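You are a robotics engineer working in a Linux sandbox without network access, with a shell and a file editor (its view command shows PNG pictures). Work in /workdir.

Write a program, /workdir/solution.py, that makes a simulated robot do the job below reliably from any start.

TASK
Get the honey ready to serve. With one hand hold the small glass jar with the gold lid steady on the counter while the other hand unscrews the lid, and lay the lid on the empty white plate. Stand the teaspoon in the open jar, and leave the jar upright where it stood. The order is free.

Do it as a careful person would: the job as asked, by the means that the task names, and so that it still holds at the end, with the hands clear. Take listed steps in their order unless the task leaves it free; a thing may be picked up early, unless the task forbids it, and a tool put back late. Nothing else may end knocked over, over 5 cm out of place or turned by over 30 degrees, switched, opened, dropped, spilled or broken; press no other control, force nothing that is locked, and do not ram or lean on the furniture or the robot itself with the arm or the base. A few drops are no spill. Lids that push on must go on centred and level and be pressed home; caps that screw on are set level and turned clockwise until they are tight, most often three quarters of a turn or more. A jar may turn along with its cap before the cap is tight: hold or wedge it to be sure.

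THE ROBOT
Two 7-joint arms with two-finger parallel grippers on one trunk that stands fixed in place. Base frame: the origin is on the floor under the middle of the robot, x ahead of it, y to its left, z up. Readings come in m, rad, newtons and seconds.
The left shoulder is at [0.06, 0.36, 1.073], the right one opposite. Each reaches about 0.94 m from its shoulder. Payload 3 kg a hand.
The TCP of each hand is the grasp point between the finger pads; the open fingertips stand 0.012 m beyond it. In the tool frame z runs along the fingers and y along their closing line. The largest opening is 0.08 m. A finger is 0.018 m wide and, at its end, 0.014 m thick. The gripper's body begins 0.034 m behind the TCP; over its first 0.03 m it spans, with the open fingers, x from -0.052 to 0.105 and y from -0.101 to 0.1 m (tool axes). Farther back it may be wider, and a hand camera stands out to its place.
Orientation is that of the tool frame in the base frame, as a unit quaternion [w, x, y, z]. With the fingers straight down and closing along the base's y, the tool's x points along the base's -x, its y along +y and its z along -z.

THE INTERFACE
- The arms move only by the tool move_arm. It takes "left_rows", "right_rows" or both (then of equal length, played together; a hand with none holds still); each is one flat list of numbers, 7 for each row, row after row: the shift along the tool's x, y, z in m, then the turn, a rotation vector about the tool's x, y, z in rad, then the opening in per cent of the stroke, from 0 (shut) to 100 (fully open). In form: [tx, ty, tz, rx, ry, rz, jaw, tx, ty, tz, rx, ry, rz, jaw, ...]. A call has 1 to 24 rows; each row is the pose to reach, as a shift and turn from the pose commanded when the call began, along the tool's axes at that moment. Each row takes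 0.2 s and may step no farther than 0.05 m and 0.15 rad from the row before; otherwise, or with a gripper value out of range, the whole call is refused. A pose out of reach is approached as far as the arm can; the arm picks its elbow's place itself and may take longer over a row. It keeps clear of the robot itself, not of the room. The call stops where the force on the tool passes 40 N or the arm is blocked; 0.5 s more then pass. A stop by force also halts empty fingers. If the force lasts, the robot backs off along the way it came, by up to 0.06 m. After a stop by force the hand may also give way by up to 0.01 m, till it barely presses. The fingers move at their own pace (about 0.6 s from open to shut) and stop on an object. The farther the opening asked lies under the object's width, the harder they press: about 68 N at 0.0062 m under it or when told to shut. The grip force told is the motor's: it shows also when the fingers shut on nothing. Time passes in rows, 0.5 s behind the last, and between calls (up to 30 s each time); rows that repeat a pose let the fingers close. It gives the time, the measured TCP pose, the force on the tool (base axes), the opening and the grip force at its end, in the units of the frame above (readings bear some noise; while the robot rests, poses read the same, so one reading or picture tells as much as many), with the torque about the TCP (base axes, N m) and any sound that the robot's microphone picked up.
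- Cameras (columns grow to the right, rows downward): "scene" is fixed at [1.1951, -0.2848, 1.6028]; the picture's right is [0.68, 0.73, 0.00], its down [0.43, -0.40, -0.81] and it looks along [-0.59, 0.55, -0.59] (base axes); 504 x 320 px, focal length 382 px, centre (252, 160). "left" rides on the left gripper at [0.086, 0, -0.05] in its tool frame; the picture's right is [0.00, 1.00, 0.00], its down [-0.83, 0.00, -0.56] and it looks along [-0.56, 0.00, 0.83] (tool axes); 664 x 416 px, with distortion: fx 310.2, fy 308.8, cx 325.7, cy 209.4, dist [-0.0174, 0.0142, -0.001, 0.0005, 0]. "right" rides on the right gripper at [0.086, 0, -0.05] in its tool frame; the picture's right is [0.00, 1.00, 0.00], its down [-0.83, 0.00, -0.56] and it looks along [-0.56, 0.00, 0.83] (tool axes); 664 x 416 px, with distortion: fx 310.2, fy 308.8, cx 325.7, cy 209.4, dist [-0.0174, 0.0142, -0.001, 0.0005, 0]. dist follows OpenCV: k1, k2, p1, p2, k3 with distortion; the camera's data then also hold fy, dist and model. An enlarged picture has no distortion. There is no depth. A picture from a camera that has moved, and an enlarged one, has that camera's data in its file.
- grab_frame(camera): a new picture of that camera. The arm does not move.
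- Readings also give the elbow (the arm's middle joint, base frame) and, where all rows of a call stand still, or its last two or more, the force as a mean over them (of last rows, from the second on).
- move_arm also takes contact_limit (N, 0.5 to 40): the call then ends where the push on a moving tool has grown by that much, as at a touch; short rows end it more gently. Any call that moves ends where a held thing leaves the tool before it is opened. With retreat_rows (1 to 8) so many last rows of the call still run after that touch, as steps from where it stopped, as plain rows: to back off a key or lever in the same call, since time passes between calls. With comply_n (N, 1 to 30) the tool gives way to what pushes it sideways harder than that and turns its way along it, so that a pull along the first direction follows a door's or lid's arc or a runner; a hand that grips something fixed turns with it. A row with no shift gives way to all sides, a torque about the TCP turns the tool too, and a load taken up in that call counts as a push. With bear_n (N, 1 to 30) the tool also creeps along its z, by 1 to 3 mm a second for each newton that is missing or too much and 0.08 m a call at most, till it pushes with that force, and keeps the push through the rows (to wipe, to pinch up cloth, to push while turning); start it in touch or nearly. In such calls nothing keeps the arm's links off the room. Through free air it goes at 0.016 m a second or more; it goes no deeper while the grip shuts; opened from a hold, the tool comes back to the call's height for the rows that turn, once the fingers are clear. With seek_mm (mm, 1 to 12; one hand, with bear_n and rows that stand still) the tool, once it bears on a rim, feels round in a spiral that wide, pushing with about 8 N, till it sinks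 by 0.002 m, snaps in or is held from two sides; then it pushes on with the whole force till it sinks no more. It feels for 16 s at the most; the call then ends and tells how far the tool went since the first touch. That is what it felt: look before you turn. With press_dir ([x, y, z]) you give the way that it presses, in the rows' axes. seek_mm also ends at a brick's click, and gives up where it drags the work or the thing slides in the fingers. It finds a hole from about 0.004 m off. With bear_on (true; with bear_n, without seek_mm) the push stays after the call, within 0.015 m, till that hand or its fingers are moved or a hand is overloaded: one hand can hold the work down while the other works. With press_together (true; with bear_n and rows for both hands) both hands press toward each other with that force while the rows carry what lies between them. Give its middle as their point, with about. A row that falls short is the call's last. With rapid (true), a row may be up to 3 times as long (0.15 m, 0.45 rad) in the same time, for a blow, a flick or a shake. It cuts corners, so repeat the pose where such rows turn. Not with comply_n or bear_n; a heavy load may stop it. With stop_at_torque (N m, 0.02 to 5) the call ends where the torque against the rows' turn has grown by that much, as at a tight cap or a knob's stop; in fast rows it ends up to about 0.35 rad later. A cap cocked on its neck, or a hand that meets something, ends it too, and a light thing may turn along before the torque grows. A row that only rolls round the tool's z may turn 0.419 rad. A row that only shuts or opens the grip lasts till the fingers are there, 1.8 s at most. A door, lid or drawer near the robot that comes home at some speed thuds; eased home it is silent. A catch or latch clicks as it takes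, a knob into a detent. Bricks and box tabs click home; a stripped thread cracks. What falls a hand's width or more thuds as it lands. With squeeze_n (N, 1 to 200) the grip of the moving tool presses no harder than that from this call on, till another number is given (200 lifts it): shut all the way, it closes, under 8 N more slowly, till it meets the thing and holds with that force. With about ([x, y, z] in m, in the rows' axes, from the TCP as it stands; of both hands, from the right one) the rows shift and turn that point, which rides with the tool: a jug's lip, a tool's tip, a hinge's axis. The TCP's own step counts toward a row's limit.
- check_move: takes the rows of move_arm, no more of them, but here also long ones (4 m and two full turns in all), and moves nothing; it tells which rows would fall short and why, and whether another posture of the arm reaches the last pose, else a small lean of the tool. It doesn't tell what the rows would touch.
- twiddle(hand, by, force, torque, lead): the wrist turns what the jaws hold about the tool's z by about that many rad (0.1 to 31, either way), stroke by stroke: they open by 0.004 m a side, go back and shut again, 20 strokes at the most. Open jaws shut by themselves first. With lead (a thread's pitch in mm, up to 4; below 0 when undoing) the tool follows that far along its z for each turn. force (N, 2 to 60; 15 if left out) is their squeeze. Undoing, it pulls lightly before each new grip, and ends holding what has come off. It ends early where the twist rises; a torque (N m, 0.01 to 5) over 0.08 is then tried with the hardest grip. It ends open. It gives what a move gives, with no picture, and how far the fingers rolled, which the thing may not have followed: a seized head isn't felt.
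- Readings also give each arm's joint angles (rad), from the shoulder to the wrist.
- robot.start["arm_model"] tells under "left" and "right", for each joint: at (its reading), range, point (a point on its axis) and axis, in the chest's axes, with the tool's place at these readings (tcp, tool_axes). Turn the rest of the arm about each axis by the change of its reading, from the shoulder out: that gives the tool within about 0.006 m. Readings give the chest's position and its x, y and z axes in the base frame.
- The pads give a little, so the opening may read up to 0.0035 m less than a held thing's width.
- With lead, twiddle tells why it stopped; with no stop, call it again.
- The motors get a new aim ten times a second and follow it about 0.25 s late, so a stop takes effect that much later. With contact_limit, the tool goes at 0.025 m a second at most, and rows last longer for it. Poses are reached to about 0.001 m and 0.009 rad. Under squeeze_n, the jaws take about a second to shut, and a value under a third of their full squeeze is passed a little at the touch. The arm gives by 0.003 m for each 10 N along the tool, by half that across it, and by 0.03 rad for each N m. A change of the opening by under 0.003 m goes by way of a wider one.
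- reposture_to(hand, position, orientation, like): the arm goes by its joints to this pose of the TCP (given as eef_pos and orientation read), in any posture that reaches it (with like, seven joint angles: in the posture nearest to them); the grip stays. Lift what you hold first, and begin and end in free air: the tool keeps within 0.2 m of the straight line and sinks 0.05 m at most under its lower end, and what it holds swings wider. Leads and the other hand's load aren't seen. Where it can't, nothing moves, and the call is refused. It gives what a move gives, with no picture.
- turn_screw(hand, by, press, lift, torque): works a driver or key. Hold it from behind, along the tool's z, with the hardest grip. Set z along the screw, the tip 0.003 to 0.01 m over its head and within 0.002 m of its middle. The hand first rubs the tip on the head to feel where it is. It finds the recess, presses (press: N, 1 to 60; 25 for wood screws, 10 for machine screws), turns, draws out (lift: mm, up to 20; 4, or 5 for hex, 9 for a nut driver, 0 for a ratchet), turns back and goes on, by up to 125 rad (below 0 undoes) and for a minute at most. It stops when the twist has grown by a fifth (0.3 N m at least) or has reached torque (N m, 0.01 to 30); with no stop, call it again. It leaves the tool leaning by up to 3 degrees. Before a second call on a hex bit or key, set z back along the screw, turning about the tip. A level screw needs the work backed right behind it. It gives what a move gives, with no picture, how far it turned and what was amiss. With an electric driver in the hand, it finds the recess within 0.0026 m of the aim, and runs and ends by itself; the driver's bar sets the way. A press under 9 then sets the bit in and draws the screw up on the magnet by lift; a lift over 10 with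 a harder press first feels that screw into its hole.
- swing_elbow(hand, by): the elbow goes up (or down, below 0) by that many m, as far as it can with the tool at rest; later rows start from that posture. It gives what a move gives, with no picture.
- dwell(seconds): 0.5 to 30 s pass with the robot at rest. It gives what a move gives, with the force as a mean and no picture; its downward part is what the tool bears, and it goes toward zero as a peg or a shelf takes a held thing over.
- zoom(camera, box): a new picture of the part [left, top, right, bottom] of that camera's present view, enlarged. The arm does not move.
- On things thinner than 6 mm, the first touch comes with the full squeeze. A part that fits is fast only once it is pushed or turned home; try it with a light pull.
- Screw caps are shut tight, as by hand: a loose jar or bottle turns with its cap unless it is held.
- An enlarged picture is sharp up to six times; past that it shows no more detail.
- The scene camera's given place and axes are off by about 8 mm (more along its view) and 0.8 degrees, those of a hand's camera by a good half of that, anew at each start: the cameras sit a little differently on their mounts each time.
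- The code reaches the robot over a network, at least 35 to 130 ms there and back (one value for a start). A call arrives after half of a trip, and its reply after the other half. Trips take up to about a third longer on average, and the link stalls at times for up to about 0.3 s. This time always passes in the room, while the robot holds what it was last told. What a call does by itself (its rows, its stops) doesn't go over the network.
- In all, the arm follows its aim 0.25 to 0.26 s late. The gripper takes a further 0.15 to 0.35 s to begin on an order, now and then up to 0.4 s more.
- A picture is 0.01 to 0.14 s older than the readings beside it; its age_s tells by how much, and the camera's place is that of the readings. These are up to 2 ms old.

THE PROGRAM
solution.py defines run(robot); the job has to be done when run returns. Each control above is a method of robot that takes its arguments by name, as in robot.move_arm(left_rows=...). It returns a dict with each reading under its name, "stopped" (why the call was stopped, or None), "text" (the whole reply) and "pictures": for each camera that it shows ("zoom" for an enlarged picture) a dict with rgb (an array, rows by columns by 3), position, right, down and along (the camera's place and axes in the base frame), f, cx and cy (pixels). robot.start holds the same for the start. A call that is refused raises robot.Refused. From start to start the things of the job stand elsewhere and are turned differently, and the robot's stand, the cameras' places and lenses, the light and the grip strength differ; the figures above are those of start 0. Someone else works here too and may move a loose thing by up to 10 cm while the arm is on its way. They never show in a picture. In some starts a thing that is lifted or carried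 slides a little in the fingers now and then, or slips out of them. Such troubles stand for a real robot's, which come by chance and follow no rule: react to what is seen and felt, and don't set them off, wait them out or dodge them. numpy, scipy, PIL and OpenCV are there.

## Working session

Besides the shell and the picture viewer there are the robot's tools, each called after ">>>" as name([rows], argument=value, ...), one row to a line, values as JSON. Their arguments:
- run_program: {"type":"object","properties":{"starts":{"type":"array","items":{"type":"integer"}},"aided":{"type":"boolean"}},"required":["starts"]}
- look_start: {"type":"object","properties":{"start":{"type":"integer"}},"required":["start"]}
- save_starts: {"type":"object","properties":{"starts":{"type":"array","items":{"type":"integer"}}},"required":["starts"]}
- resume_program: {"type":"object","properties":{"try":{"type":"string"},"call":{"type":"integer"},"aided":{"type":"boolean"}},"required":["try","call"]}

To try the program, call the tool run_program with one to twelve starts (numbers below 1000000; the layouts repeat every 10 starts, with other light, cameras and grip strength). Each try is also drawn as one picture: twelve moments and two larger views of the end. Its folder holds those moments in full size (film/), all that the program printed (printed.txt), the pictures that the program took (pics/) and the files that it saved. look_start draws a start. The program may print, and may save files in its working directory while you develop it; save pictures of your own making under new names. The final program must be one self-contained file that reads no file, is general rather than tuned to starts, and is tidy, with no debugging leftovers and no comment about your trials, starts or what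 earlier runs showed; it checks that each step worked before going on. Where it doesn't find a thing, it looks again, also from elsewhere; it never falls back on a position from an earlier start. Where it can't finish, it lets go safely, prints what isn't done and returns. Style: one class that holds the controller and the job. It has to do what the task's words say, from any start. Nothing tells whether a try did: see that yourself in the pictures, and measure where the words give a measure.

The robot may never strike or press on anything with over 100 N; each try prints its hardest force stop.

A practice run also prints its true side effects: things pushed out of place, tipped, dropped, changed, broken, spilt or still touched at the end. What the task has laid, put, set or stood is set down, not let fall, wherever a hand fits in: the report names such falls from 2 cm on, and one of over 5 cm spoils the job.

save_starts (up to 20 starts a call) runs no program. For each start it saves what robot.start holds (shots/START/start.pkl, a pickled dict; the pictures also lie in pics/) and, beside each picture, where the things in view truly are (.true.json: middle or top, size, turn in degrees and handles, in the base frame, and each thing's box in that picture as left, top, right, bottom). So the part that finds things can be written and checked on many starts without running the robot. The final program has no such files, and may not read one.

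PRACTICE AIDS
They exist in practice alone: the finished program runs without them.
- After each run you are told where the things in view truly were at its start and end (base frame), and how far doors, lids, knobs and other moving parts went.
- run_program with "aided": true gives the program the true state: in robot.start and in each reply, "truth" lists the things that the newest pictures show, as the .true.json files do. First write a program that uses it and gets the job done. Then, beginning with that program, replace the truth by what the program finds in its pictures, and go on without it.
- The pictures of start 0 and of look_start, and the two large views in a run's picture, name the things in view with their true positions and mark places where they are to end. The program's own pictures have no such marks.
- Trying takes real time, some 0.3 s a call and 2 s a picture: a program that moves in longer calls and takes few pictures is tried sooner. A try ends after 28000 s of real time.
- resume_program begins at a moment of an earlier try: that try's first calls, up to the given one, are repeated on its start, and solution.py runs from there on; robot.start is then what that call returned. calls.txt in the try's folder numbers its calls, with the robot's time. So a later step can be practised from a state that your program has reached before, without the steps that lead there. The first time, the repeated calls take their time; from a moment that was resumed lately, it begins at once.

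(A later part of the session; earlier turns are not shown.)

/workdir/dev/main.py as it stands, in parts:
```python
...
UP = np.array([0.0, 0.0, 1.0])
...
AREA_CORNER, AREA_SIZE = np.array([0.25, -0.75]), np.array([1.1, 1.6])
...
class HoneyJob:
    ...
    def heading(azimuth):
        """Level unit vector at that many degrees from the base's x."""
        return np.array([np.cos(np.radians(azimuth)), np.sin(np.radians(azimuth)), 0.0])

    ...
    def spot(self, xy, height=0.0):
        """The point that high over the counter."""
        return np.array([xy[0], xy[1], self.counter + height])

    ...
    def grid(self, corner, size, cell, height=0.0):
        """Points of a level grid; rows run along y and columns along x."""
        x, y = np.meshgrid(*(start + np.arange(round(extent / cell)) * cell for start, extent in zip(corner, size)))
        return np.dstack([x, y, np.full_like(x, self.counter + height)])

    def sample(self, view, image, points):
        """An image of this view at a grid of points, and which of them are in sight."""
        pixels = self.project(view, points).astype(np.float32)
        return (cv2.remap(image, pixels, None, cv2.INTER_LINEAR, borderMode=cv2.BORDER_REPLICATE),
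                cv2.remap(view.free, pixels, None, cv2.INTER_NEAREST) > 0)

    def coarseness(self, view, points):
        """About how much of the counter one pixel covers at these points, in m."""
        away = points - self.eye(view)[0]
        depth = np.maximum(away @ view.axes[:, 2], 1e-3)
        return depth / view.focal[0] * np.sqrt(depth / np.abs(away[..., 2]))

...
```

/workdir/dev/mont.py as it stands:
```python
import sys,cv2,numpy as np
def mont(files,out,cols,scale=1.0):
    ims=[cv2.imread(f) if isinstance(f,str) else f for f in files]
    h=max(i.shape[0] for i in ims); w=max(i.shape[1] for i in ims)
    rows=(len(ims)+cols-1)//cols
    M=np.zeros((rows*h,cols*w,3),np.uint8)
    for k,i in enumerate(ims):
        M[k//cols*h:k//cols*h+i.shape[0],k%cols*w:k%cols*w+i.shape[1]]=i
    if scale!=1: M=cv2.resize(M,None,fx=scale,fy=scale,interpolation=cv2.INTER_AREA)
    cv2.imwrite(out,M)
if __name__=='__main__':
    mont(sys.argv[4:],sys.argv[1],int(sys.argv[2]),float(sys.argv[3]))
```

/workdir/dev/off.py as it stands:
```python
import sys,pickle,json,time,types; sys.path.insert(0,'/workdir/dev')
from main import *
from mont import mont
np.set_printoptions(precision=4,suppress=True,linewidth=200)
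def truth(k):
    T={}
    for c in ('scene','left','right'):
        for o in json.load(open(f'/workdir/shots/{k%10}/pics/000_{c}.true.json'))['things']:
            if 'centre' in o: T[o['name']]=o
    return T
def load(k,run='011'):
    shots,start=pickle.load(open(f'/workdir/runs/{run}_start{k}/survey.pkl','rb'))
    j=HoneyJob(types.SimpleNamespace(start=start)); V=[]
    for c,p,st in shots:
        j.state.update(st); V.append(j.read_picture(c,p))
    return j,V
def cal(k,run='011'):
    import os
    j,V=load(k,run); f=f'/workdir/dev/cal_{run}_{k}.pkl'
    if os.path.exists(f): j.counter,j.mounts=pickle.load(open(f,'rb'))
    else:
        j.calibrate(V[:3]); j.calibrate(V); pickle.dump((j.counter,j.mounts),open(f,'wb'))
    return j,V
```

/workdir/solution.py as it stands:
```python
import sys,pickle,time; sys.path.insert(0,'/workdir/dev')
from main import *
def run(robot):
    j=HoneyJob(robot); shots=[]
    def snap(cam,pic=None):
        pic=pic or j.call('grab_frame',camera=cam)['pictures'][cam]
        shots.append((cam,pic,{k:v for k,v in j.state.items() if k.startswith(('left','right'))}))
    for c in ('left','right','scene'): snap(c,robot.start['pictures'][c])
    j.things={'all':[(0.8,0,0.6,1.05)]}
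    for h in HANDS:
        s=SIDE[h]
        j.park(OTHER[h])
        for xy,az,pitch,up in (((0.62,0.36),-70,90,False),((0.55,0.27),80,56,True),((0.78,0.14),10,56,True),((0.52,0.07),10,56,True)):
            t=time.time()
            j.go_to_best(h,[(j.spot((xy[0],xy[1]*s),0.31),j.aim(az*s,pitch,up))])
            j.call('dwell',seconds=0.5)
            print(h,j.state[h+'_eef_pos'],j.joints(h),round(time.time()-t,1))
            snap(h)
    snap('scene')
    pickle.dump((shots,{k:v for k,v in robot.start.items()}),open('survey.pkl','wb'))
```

View /workdir/dev/m.png

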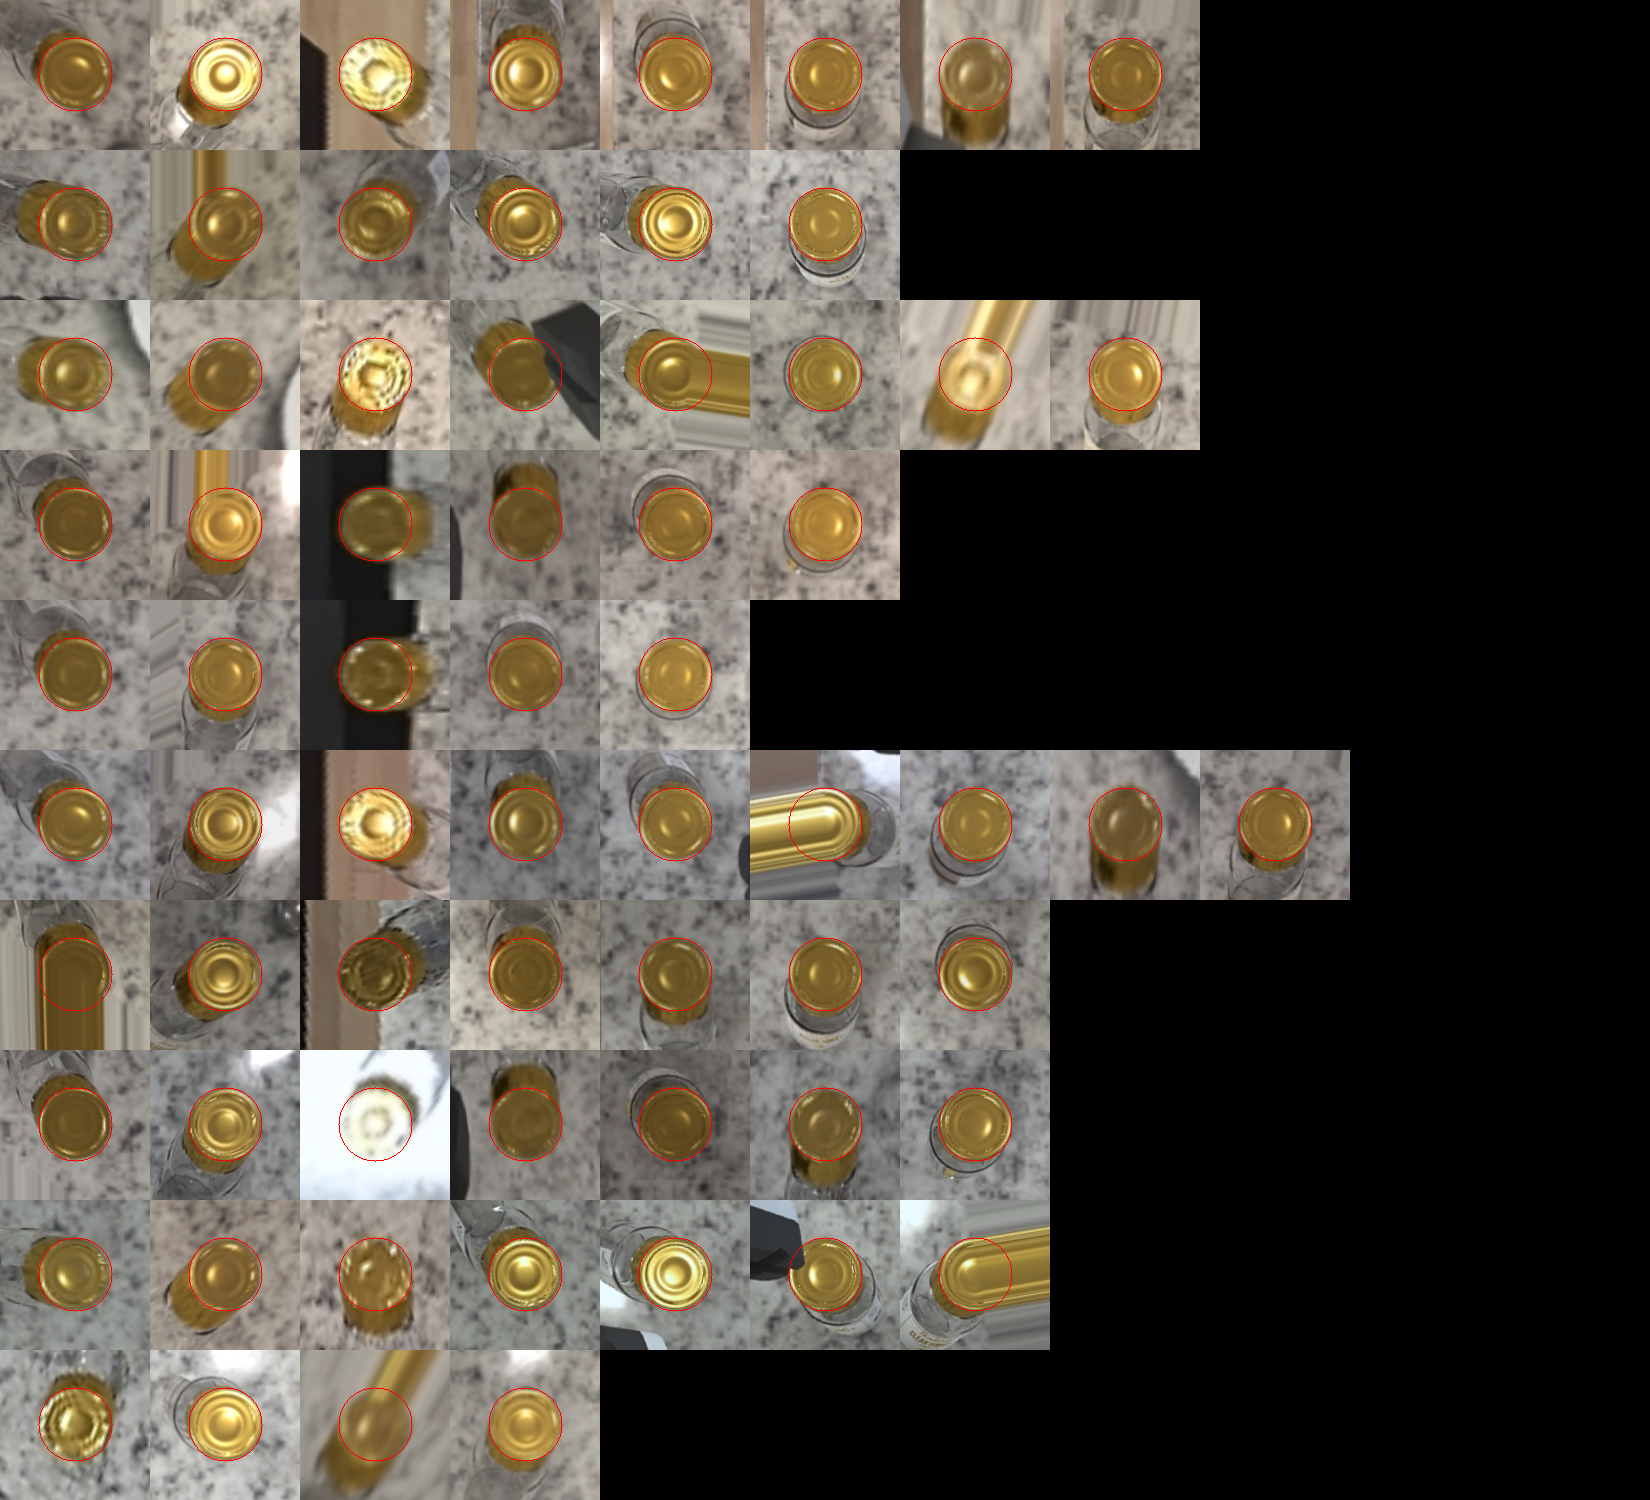

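```bash
cd /workdir/dev && cat > t4.py <<'E'
from off import *
out=[]
for k in range(10):
    j,V=cal(k); T=truth(k); o=T['teaspoon']; c=np.array(o['centre']); row=[]
    a=j.heading(o['yaw']); b=np.cross(UP,a)
    u,w=np.meshgrid(np.arange(-110,110)*0.0008,np.arange(-45,45)*0.0008)
    G=j.spot(c,0.008)+u[...,None]*a+w[...,None]*b
    VV=sorted(V[:11],key=lambda v:j.coarseness(v,c))
    for v in VV:
        im,seen=j.sample(v,v.rgb,G)
        if seen[45,20:200].mean()>0.8 and len(row)<7: row.append(im[::-1,:,::-1].copy())
    row+= [np.zeros((90,220,3),np.uint8)]*(7-len(row)); out+=row
mont(out,'m.png',7,1.25)
E
python3 t4.py
```

```text
(no output)
```

View /workdir/dev/m.png

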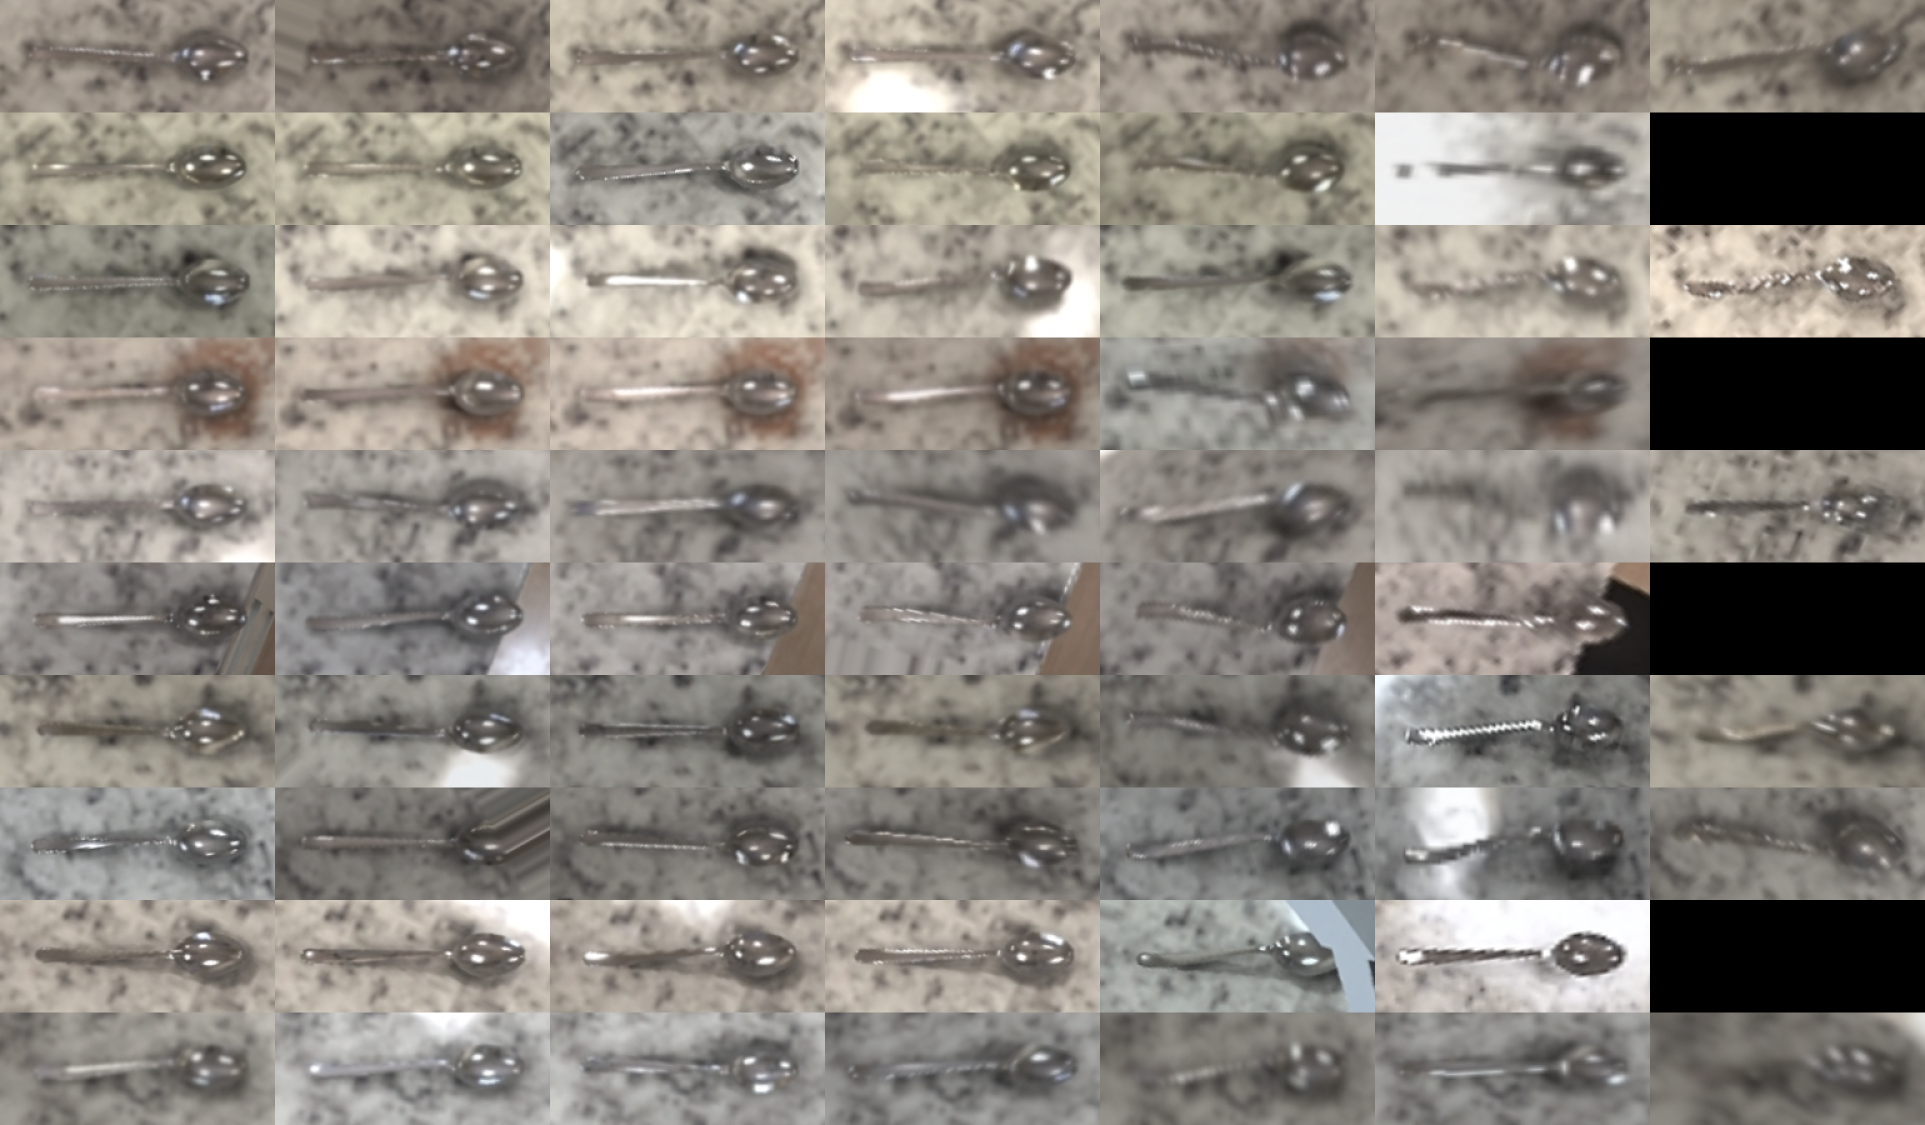

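```bash
cd /workdir/dev && cat > t5.py <<'E'
from off import *
cell=0.002
def feats(j,V):
    G=j.grid(AREA_CORNER,AREA_SIZE,cell/2,0.007); Gs=G[::2,::2]
    F=0;W=1e-9
    for v in V:
        g=np.log(cv2.cvtColor(v.rgb,cv2.COLOR_RGB2GRAY).astype(np.float32)+10)
        g,seen=j.sample(v,g,G)
        c=j.coarseness(v,Gs); w=cv2.erode(seen[::2,::2].astype(np.uint8),np.ones((3,3)))*(0.001/c)**3
        op=cv2.morphologyEx(g,cv2.MORPH_OPEN,cv2.getStructuringElement(cv2.MORPH_ELLIPSE,(9,9)))
        gb=cv2.GaussianBlur(g,(0,0),0.7)
        gx,gy=cv2.Sobel(gb,-1,1,0)/8,cv2.Sobel(gb,-1,0,1)/8
        # orientation averaged
        e=cv2.GaussianBlur(gx*gx+gy*gy,(0,0),2)+0.015**2
        f=np.dstack([-op,np.minimum(g-op,0.5),(gx*gx-gy*gy)/e,2*gx*gy/e])
        f=cv2.resize(f,None,fx=.5,fy=.5,interpolation=cv2.INTER_AREA)
        s=seen[::2,::2].astype(np.float32)
        f[...,0]-=cv2.GaussianBlur(f[...,0]*s,(0,0),15)/(cv2.GaussianBlur(s,(0,0),15)+1e-6)
        f[...,0]=np.clip(f[...,0],-0.15,0.5)
        for q in (2,3): f[...,q]-=cv2.GaussianBlur(f[...,q]*s,(0,0),15)/(cv2.GaussianBlur(s,(0,0),15)+1e-6)
        F=F+f*w[...,None]; W=W+w
    return (F/W[...,None]).astype(np.float32),W
def kern(yaw):
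    x,y=np.meshgrid(np.arange(-42,43)*cell,np.arange(-42,43)*cell); c,s=np.cos(np.radians(yaw)),np.sin(np.radians(yaw))
    u=x*c+y*s; w=-x*s+y*c
    e=np.hypot((u-0.0485)/0.0215,w/0.0145)
    N=lambda m:(m/m.sum()).astype(np.float32)
    h=(u>-0.07)&(u<0.024)
    return N(e<1),N((e>1.3)&(e<1.9)),N(h&(abs(w)<0.005)),N(h&(abs(w)>0.009)&(abs(w)<0.016))
if __name__=='__main__':
  D={}
  for k in range(10):
    j,V=cal(k); F,W=feats(j,V[:11]); D[k]=(F,W,truth(k)['teaspoon'])
  pickle.dump(D,open('spoonfeat.pkl','wb'))
  out=[]
  for k in (0,4,9):
    F=D[k][0]; out+=[cv2.cvtColor(np.clip(x,0,255).astype(np.uint8)[::-1][250:650,50:450],cv2.COLOR_GRAY2BGR) for x in (F[...,0]*400+60,F[...,1]*1000,np.hypot(F[...,2],F[...,3])*250)]
  mont(out,'m.png',3,1.2)
E
time python3 t5.py
cat > t6.py <<'E'
from t5 import *
D=pickle.load(open('spoonfeat.pkl','rb'))
for k,(F,W,o) in D.items():
    S=[];P=[]
    f=lambda a,kk:cv2.filter2D(np.ascontiguousarray(a),-1,kk)
    for yaw in range(0,360,5):
        b,bo,h,ho=kern(yaw); c2,s2=np.cos(np.radians(2*yaw)),np.sin(np.radians(2*yaw))
        parts=np.array([f(F[...,0],b-bo),f(F[...,1],b-bo),f(F[...,0],h-ho),f(F[...,1],h-ho),f(-c2*F[...,2]-s2*F[...,3],h-ho)])[:,100:700,:450]
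        P.append(parts.astype(np.float16))
    P=np.array(P); X,Y=np.meshgrid(AREA_CORNER[0]+np.arange(450)*cell,AREA_CORNER[1]+np.arange(100,700)*cell)
    d=np.hypot(X-o['centre'][0],Y-o['centre'][1]); ok=(W[100:700,:450]>0.1)&(X>0.45)
    sd=P[:,:,ok][::6].astype(np.float32).std(axis=(0,2))
    P=P.astype(np.float32)
    line=[]
    for name,S in (('sum',4*P[:,0]+12*P[:,1]+3*P[:,2]+8*P[:,3]+3*P[:,4]),('min',np.minimum(4*P[:,0]+12*P[:,1],3*P[:,2]+8*P[:,3]+3*P[:,4])),
        ('prod',np.cbrt(np.maximum(P[:,0],0)*np.maximum(P[:,1],0)*np.maximum(P[:,4],0)))):
        M=S.max(0); i=np.unravel_index(np.argmax(np.where(d<0.02,M,-9)),M.shape); a=S[:,i[0],i[1]].argmax()
        r=np.where((d>0.12)&ok,M,-9); ii=np.unravel_index(r.argmax(),r.shape)
        line.append('%s %.2f rival %.2f@%.2f,%.2f err %.0fmm %d'%(name,M[i],r.max(),X[ii],Y[ii],d[i]*1000,(a*5-o['yaw']+180)%360-180))
    print(k,' | '.join(line),(P[a,:,i[0],i[1]]/sd).round(1),sd.round(3) if k==0 else '')
E
python3 t6.py
```

```text
0 sum 3.64 rival 3.38@0.50,0.65 err 2mm -1 | min 1.81 rival 1.06@0.88,0.34 err 1mm -1 | prod 0.19 rival 0.12@0.46,0.63 err 1mm -1 [ 5.4 13.   5.7  5.2  4.9] [0.047 0.005 0.029 0.004 0.073]
1 sum 4.34 rival 2.54@0.54,0.57 err 2mm 0 | min 1.91 rival 1.12@0.73,0.64 err 4mm 0 | prod 0.23 rival 0.11@0.73,0.64 err 4mm 5 [ 8.  11.6  2.8  4.4  5.2] 
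2 sum 4.27 rival 2.63@1.04,0.14 err 3mm 4 | min 1.94 rival 1.15@1.03,0.14 err 4mm 4 | prod 0.22 rival 0.09@0.53,0.02 err 3mm 4 [ 7.4 14.   5.9  8.7  4.7] 
3 sum 3.82 rival 2.53@0.48,0.50 err 2mm 1 | min 1.75 rival 0.99@0.70,0.33 err 2mm -4 | prod 0.18 rival 0.11@0.83,-0.51 err 2mm -4 [ 4.7 12.   4.2 12.6  4.9] 
4 sum 3.83 rival 2.44@0.48,0.56 err 1mm 1 | min 1.84 rival 0.93@0.80,0.32 err 3mm -4 | prod 0.19 rival 0.10@0.48,0.24 err 3mm -4 [ 5.9 10.8  3.8  7.9  5.5] 
5 sum 4.27 rival 3.33@0.49,0.64 err 1mm 3 | min 2.12 rival 1.15@0.73,0.40 err 1mm 3 | prod 0.21 rival 0.13@0.49,0.62 err 3mm 3 [ 6.5 12.4  4.9 11.3  5.5] 
6 sum 4.40 rival 2.53@0.53,0.22 err 1mm -2 | min 2.14 rival 0.90@0.73,0.24 err 1mm -2 | prod 0.21 rival 0.09@0.69,0.13 err 1mm -2 [ 5.9 14.4  8.6  9.1  4.3] 
7 sum 4.21 rival 3.01@0.48,-0.49 err 1mm -1 | min 1.70 rival 1.03@0.70,0.33 err 1mm -1 | prod 0.19 rival 0.11@0.48,-0.50 err 1mm -1 [ 4.7  9.3  6.2 13.4  5.9] 
8 sum 4.79 rival 2.46@0.98,0.53 err 4mm -1 | min 2.39 rival 1.05@0.97,0.54 err 4mm -1 | prod 0.23 rival 0.10@0.98,0.54 err 5mm -1 [ 7.5 11.6  8.4  3.3  6.1] 
9 sum 3.35 rival 3.28@0.50,0.64 err 2mm -2 | min 1.61 rival 0.90@0.50,0.65 err 2mm 3 | prod 0.17 rival 0.13@0.50,0.65 err 4mm -2 [ 4.8 12.6  2.4  8.   4.4] 
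real	0m45.660s
user	0m42.205s
sys	0m7.219s
```

View /workdir/dev/m.png

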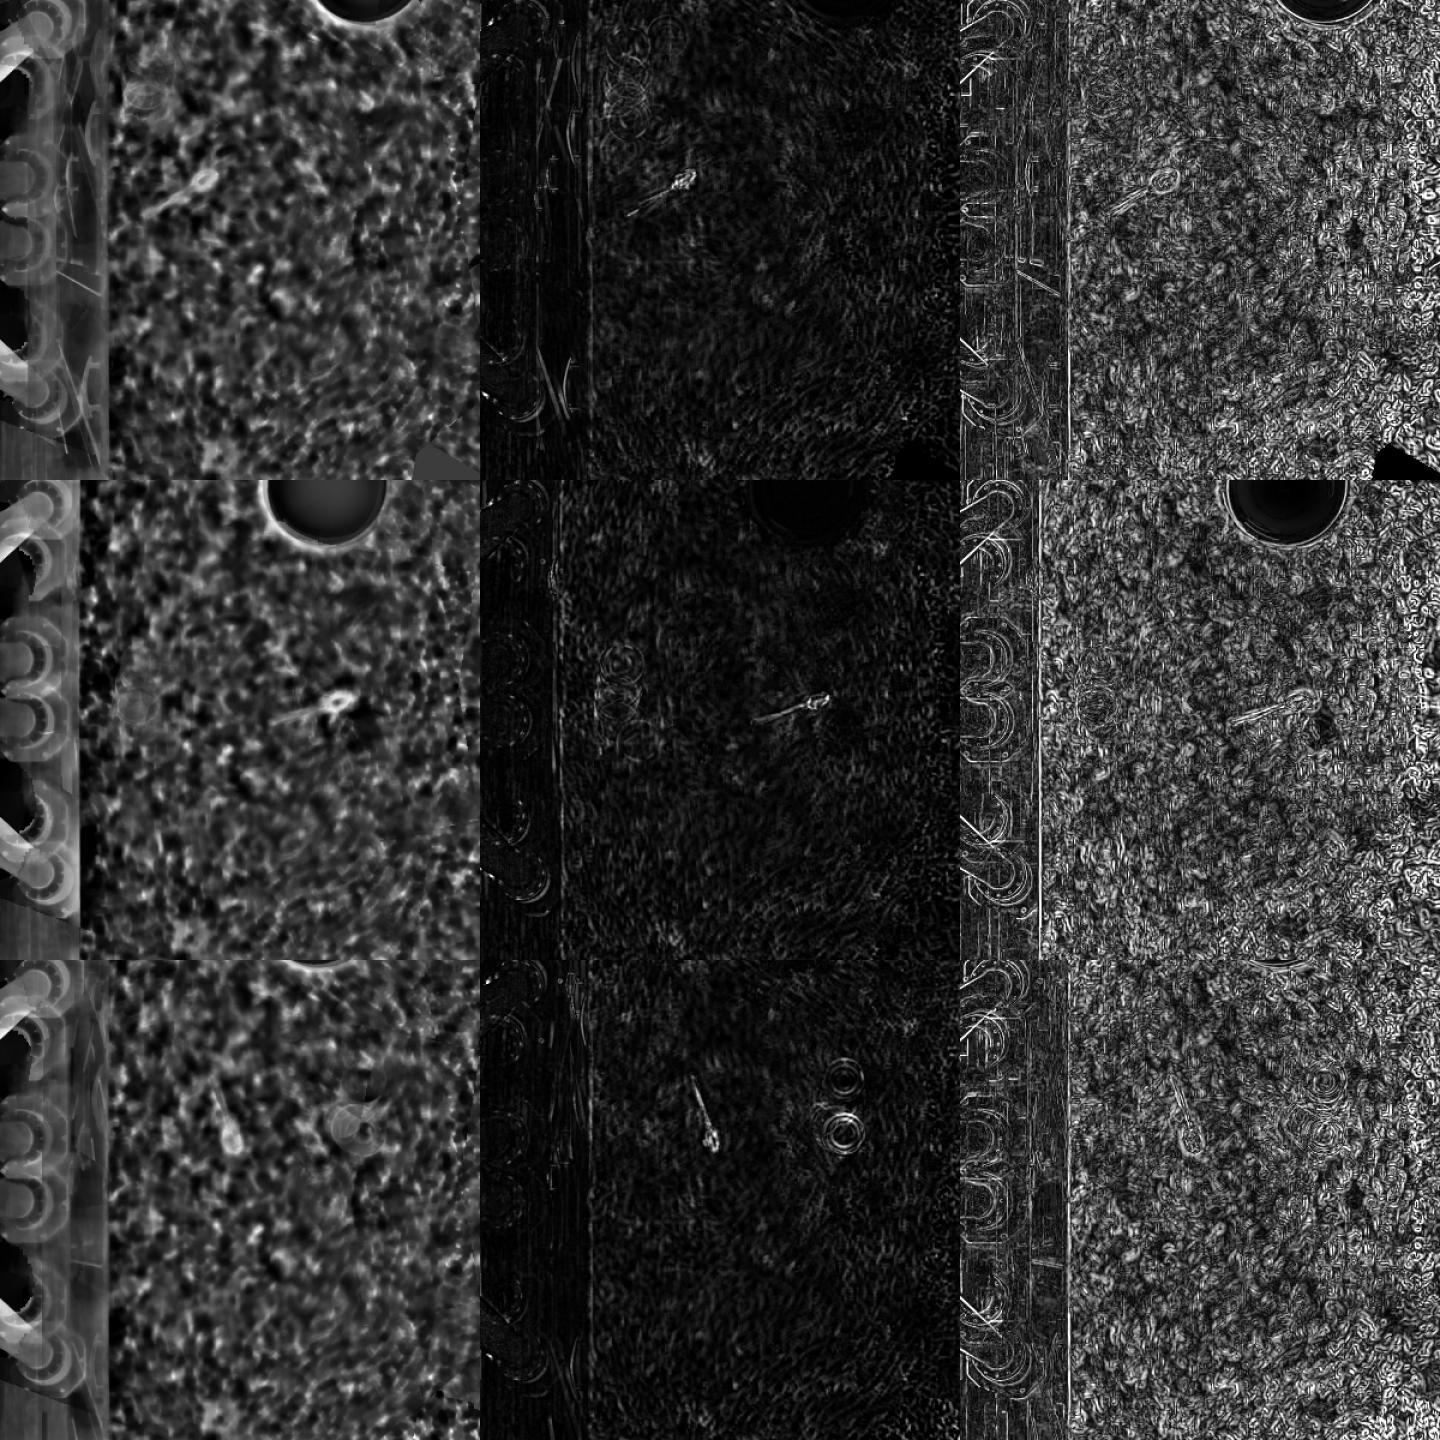

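```bash
cd /workdir && ls runs/007_start3/pics/*.png runs/008_start3/pics/*.png; cat runs/007_start3/solution.py; python3 dev/mont.py dev/m.png 3 0.9 $(ls runs/007_start3/pics/*.png | tail -6) $(ls runs/008_start3/pics/*.png | tail -6)
```

```text
runs/007_start3/pics/000_left.png
runs/007_start3/pics/000_right.png
runs/007_start3/pics/000_scene.png
runs/007_start3/pics/003_right.png
runs/007_start3/pics/004_zoom.png
runs/007_start3/pics/008_zoom.png
runs/007_start3/pics/010_left.png
runs/007_start3/pics/014_zoom.png
runs/007_start3/pics/015_left.png
runs/007_start3/pics/022_zoom.png
runs/007_start3/pics/034_zoom.png
runs/007_start3/pics/045_zoom.png
runs/007_start3/pics/056_zoom.png
runs/007_start3/pics/059_zoom.png
runs/007_start3/pics/060_left.png
runs/007_start3/pics/061_right.png
runs/008_start3/pics/000_left.png
runs/008_start3/pics/000_right.png
runs/008_start3/pics/000_scene.png
runs/008_start3/pics/004_right.png
runs/008_start3/pics/005_zoom.png
runs/008_start3/pics/011_left.png
runs/008_start3/pics/012_zoom.png
runs/008_start3/pics/053_right.png
runs/008_start3/pics/054_zoom.png
runs/008_start3/pics/057_right.png
runs/008_start3/pics/058_zoom.png
import sys; sys.path.insert(0,'/workdir/dev')
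from proto import *
def run(robot):
    s=P(robot); T=s.truth()
    J=np.array([*T['lid']['centre'][:2],0.925]); PL=np.array(T['side plate']['centre'])
    Rh=aim(90,8); zh=np.array([0,1.0,0]); H=J+[0,0,0.06]-0.004*zh
    q,sc,cl=solve(s.arm['right'],H,Rh.as_matrix()); print(q,sc,cl)
    s.post('right',H-0.08*zh+0.1*UP,Rh,q[0]); s.st('pre','right')
    s.go('right',H-0.08*zh,Rh); s.st('low','right')
    s.zoomat('right',J+[0,0,0.07],0.25)
    s.go('right',H,Rh,step=0.01,contact_limit=4); s.st('in','right')
    s.go('right',jaw=0,hold=3,squeeze_n=60); s.st('shut','right')
    s.zoomat('scene',J+[0,0,0.07],0.3); s.truth()
    a0,a1=-125,-55
    G=J+[0,0,0.098]
    q,sc,cl=solve(s.arm['left'],G,aim(-90,55).as_matrix()); print(q,sc,cl)
    s.post('left',G+[0,0.06,0.12],aim(-90,55),q[0]); s.st('pre','left')
    s.call('grab_frame',camera='left')
    s.go('left',G+[0,0,0.03],aim(-90,55))
    s.go('left',G,aim(-90,55),step=0.01,contact_limit=4); s.st('in','left')
    s.zoomat('scene',J+[0,0,0.1],0.3)
    s.call('grab_frame',camera='left')
    for k in range(8):
        s.go('left',G,aim(a0,55)); s.st('back','left')
        s.go('left',jaw=0,hold=3,squeeze_n=60); s.st('shut','left'); s.st('shut','right')
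        for a in (a0+10,a0+35,a1):
            s.go('left',G,aim(a,55),turn=0.1,hold=0); s.st('turn %d'%a,'left'); print('      R',s.r['right_ft_force'],s.r['right_torque'])
        s.zoomat('scene',J+[0,0,0.1],0.3); s.truth()
        p0=pose(s.r,'left')[0]
        r=s.go('left',p0+0.015*UP,step=0.002,contact_limit=5); s.st('pull','left')
        if not r['stopped']: break
        s.go('left',p0)
        s.go('left',jaw=100,hold=3)
    s.go('left',pose(s.r,'left')[0]+[0,0.0,0.02])
    s.zoomat('scene',J+[0,0,0.1],0.3); s.truth()
    s.call('grab_frame',camera='left');s.call('grab_frame',camera='right')
```

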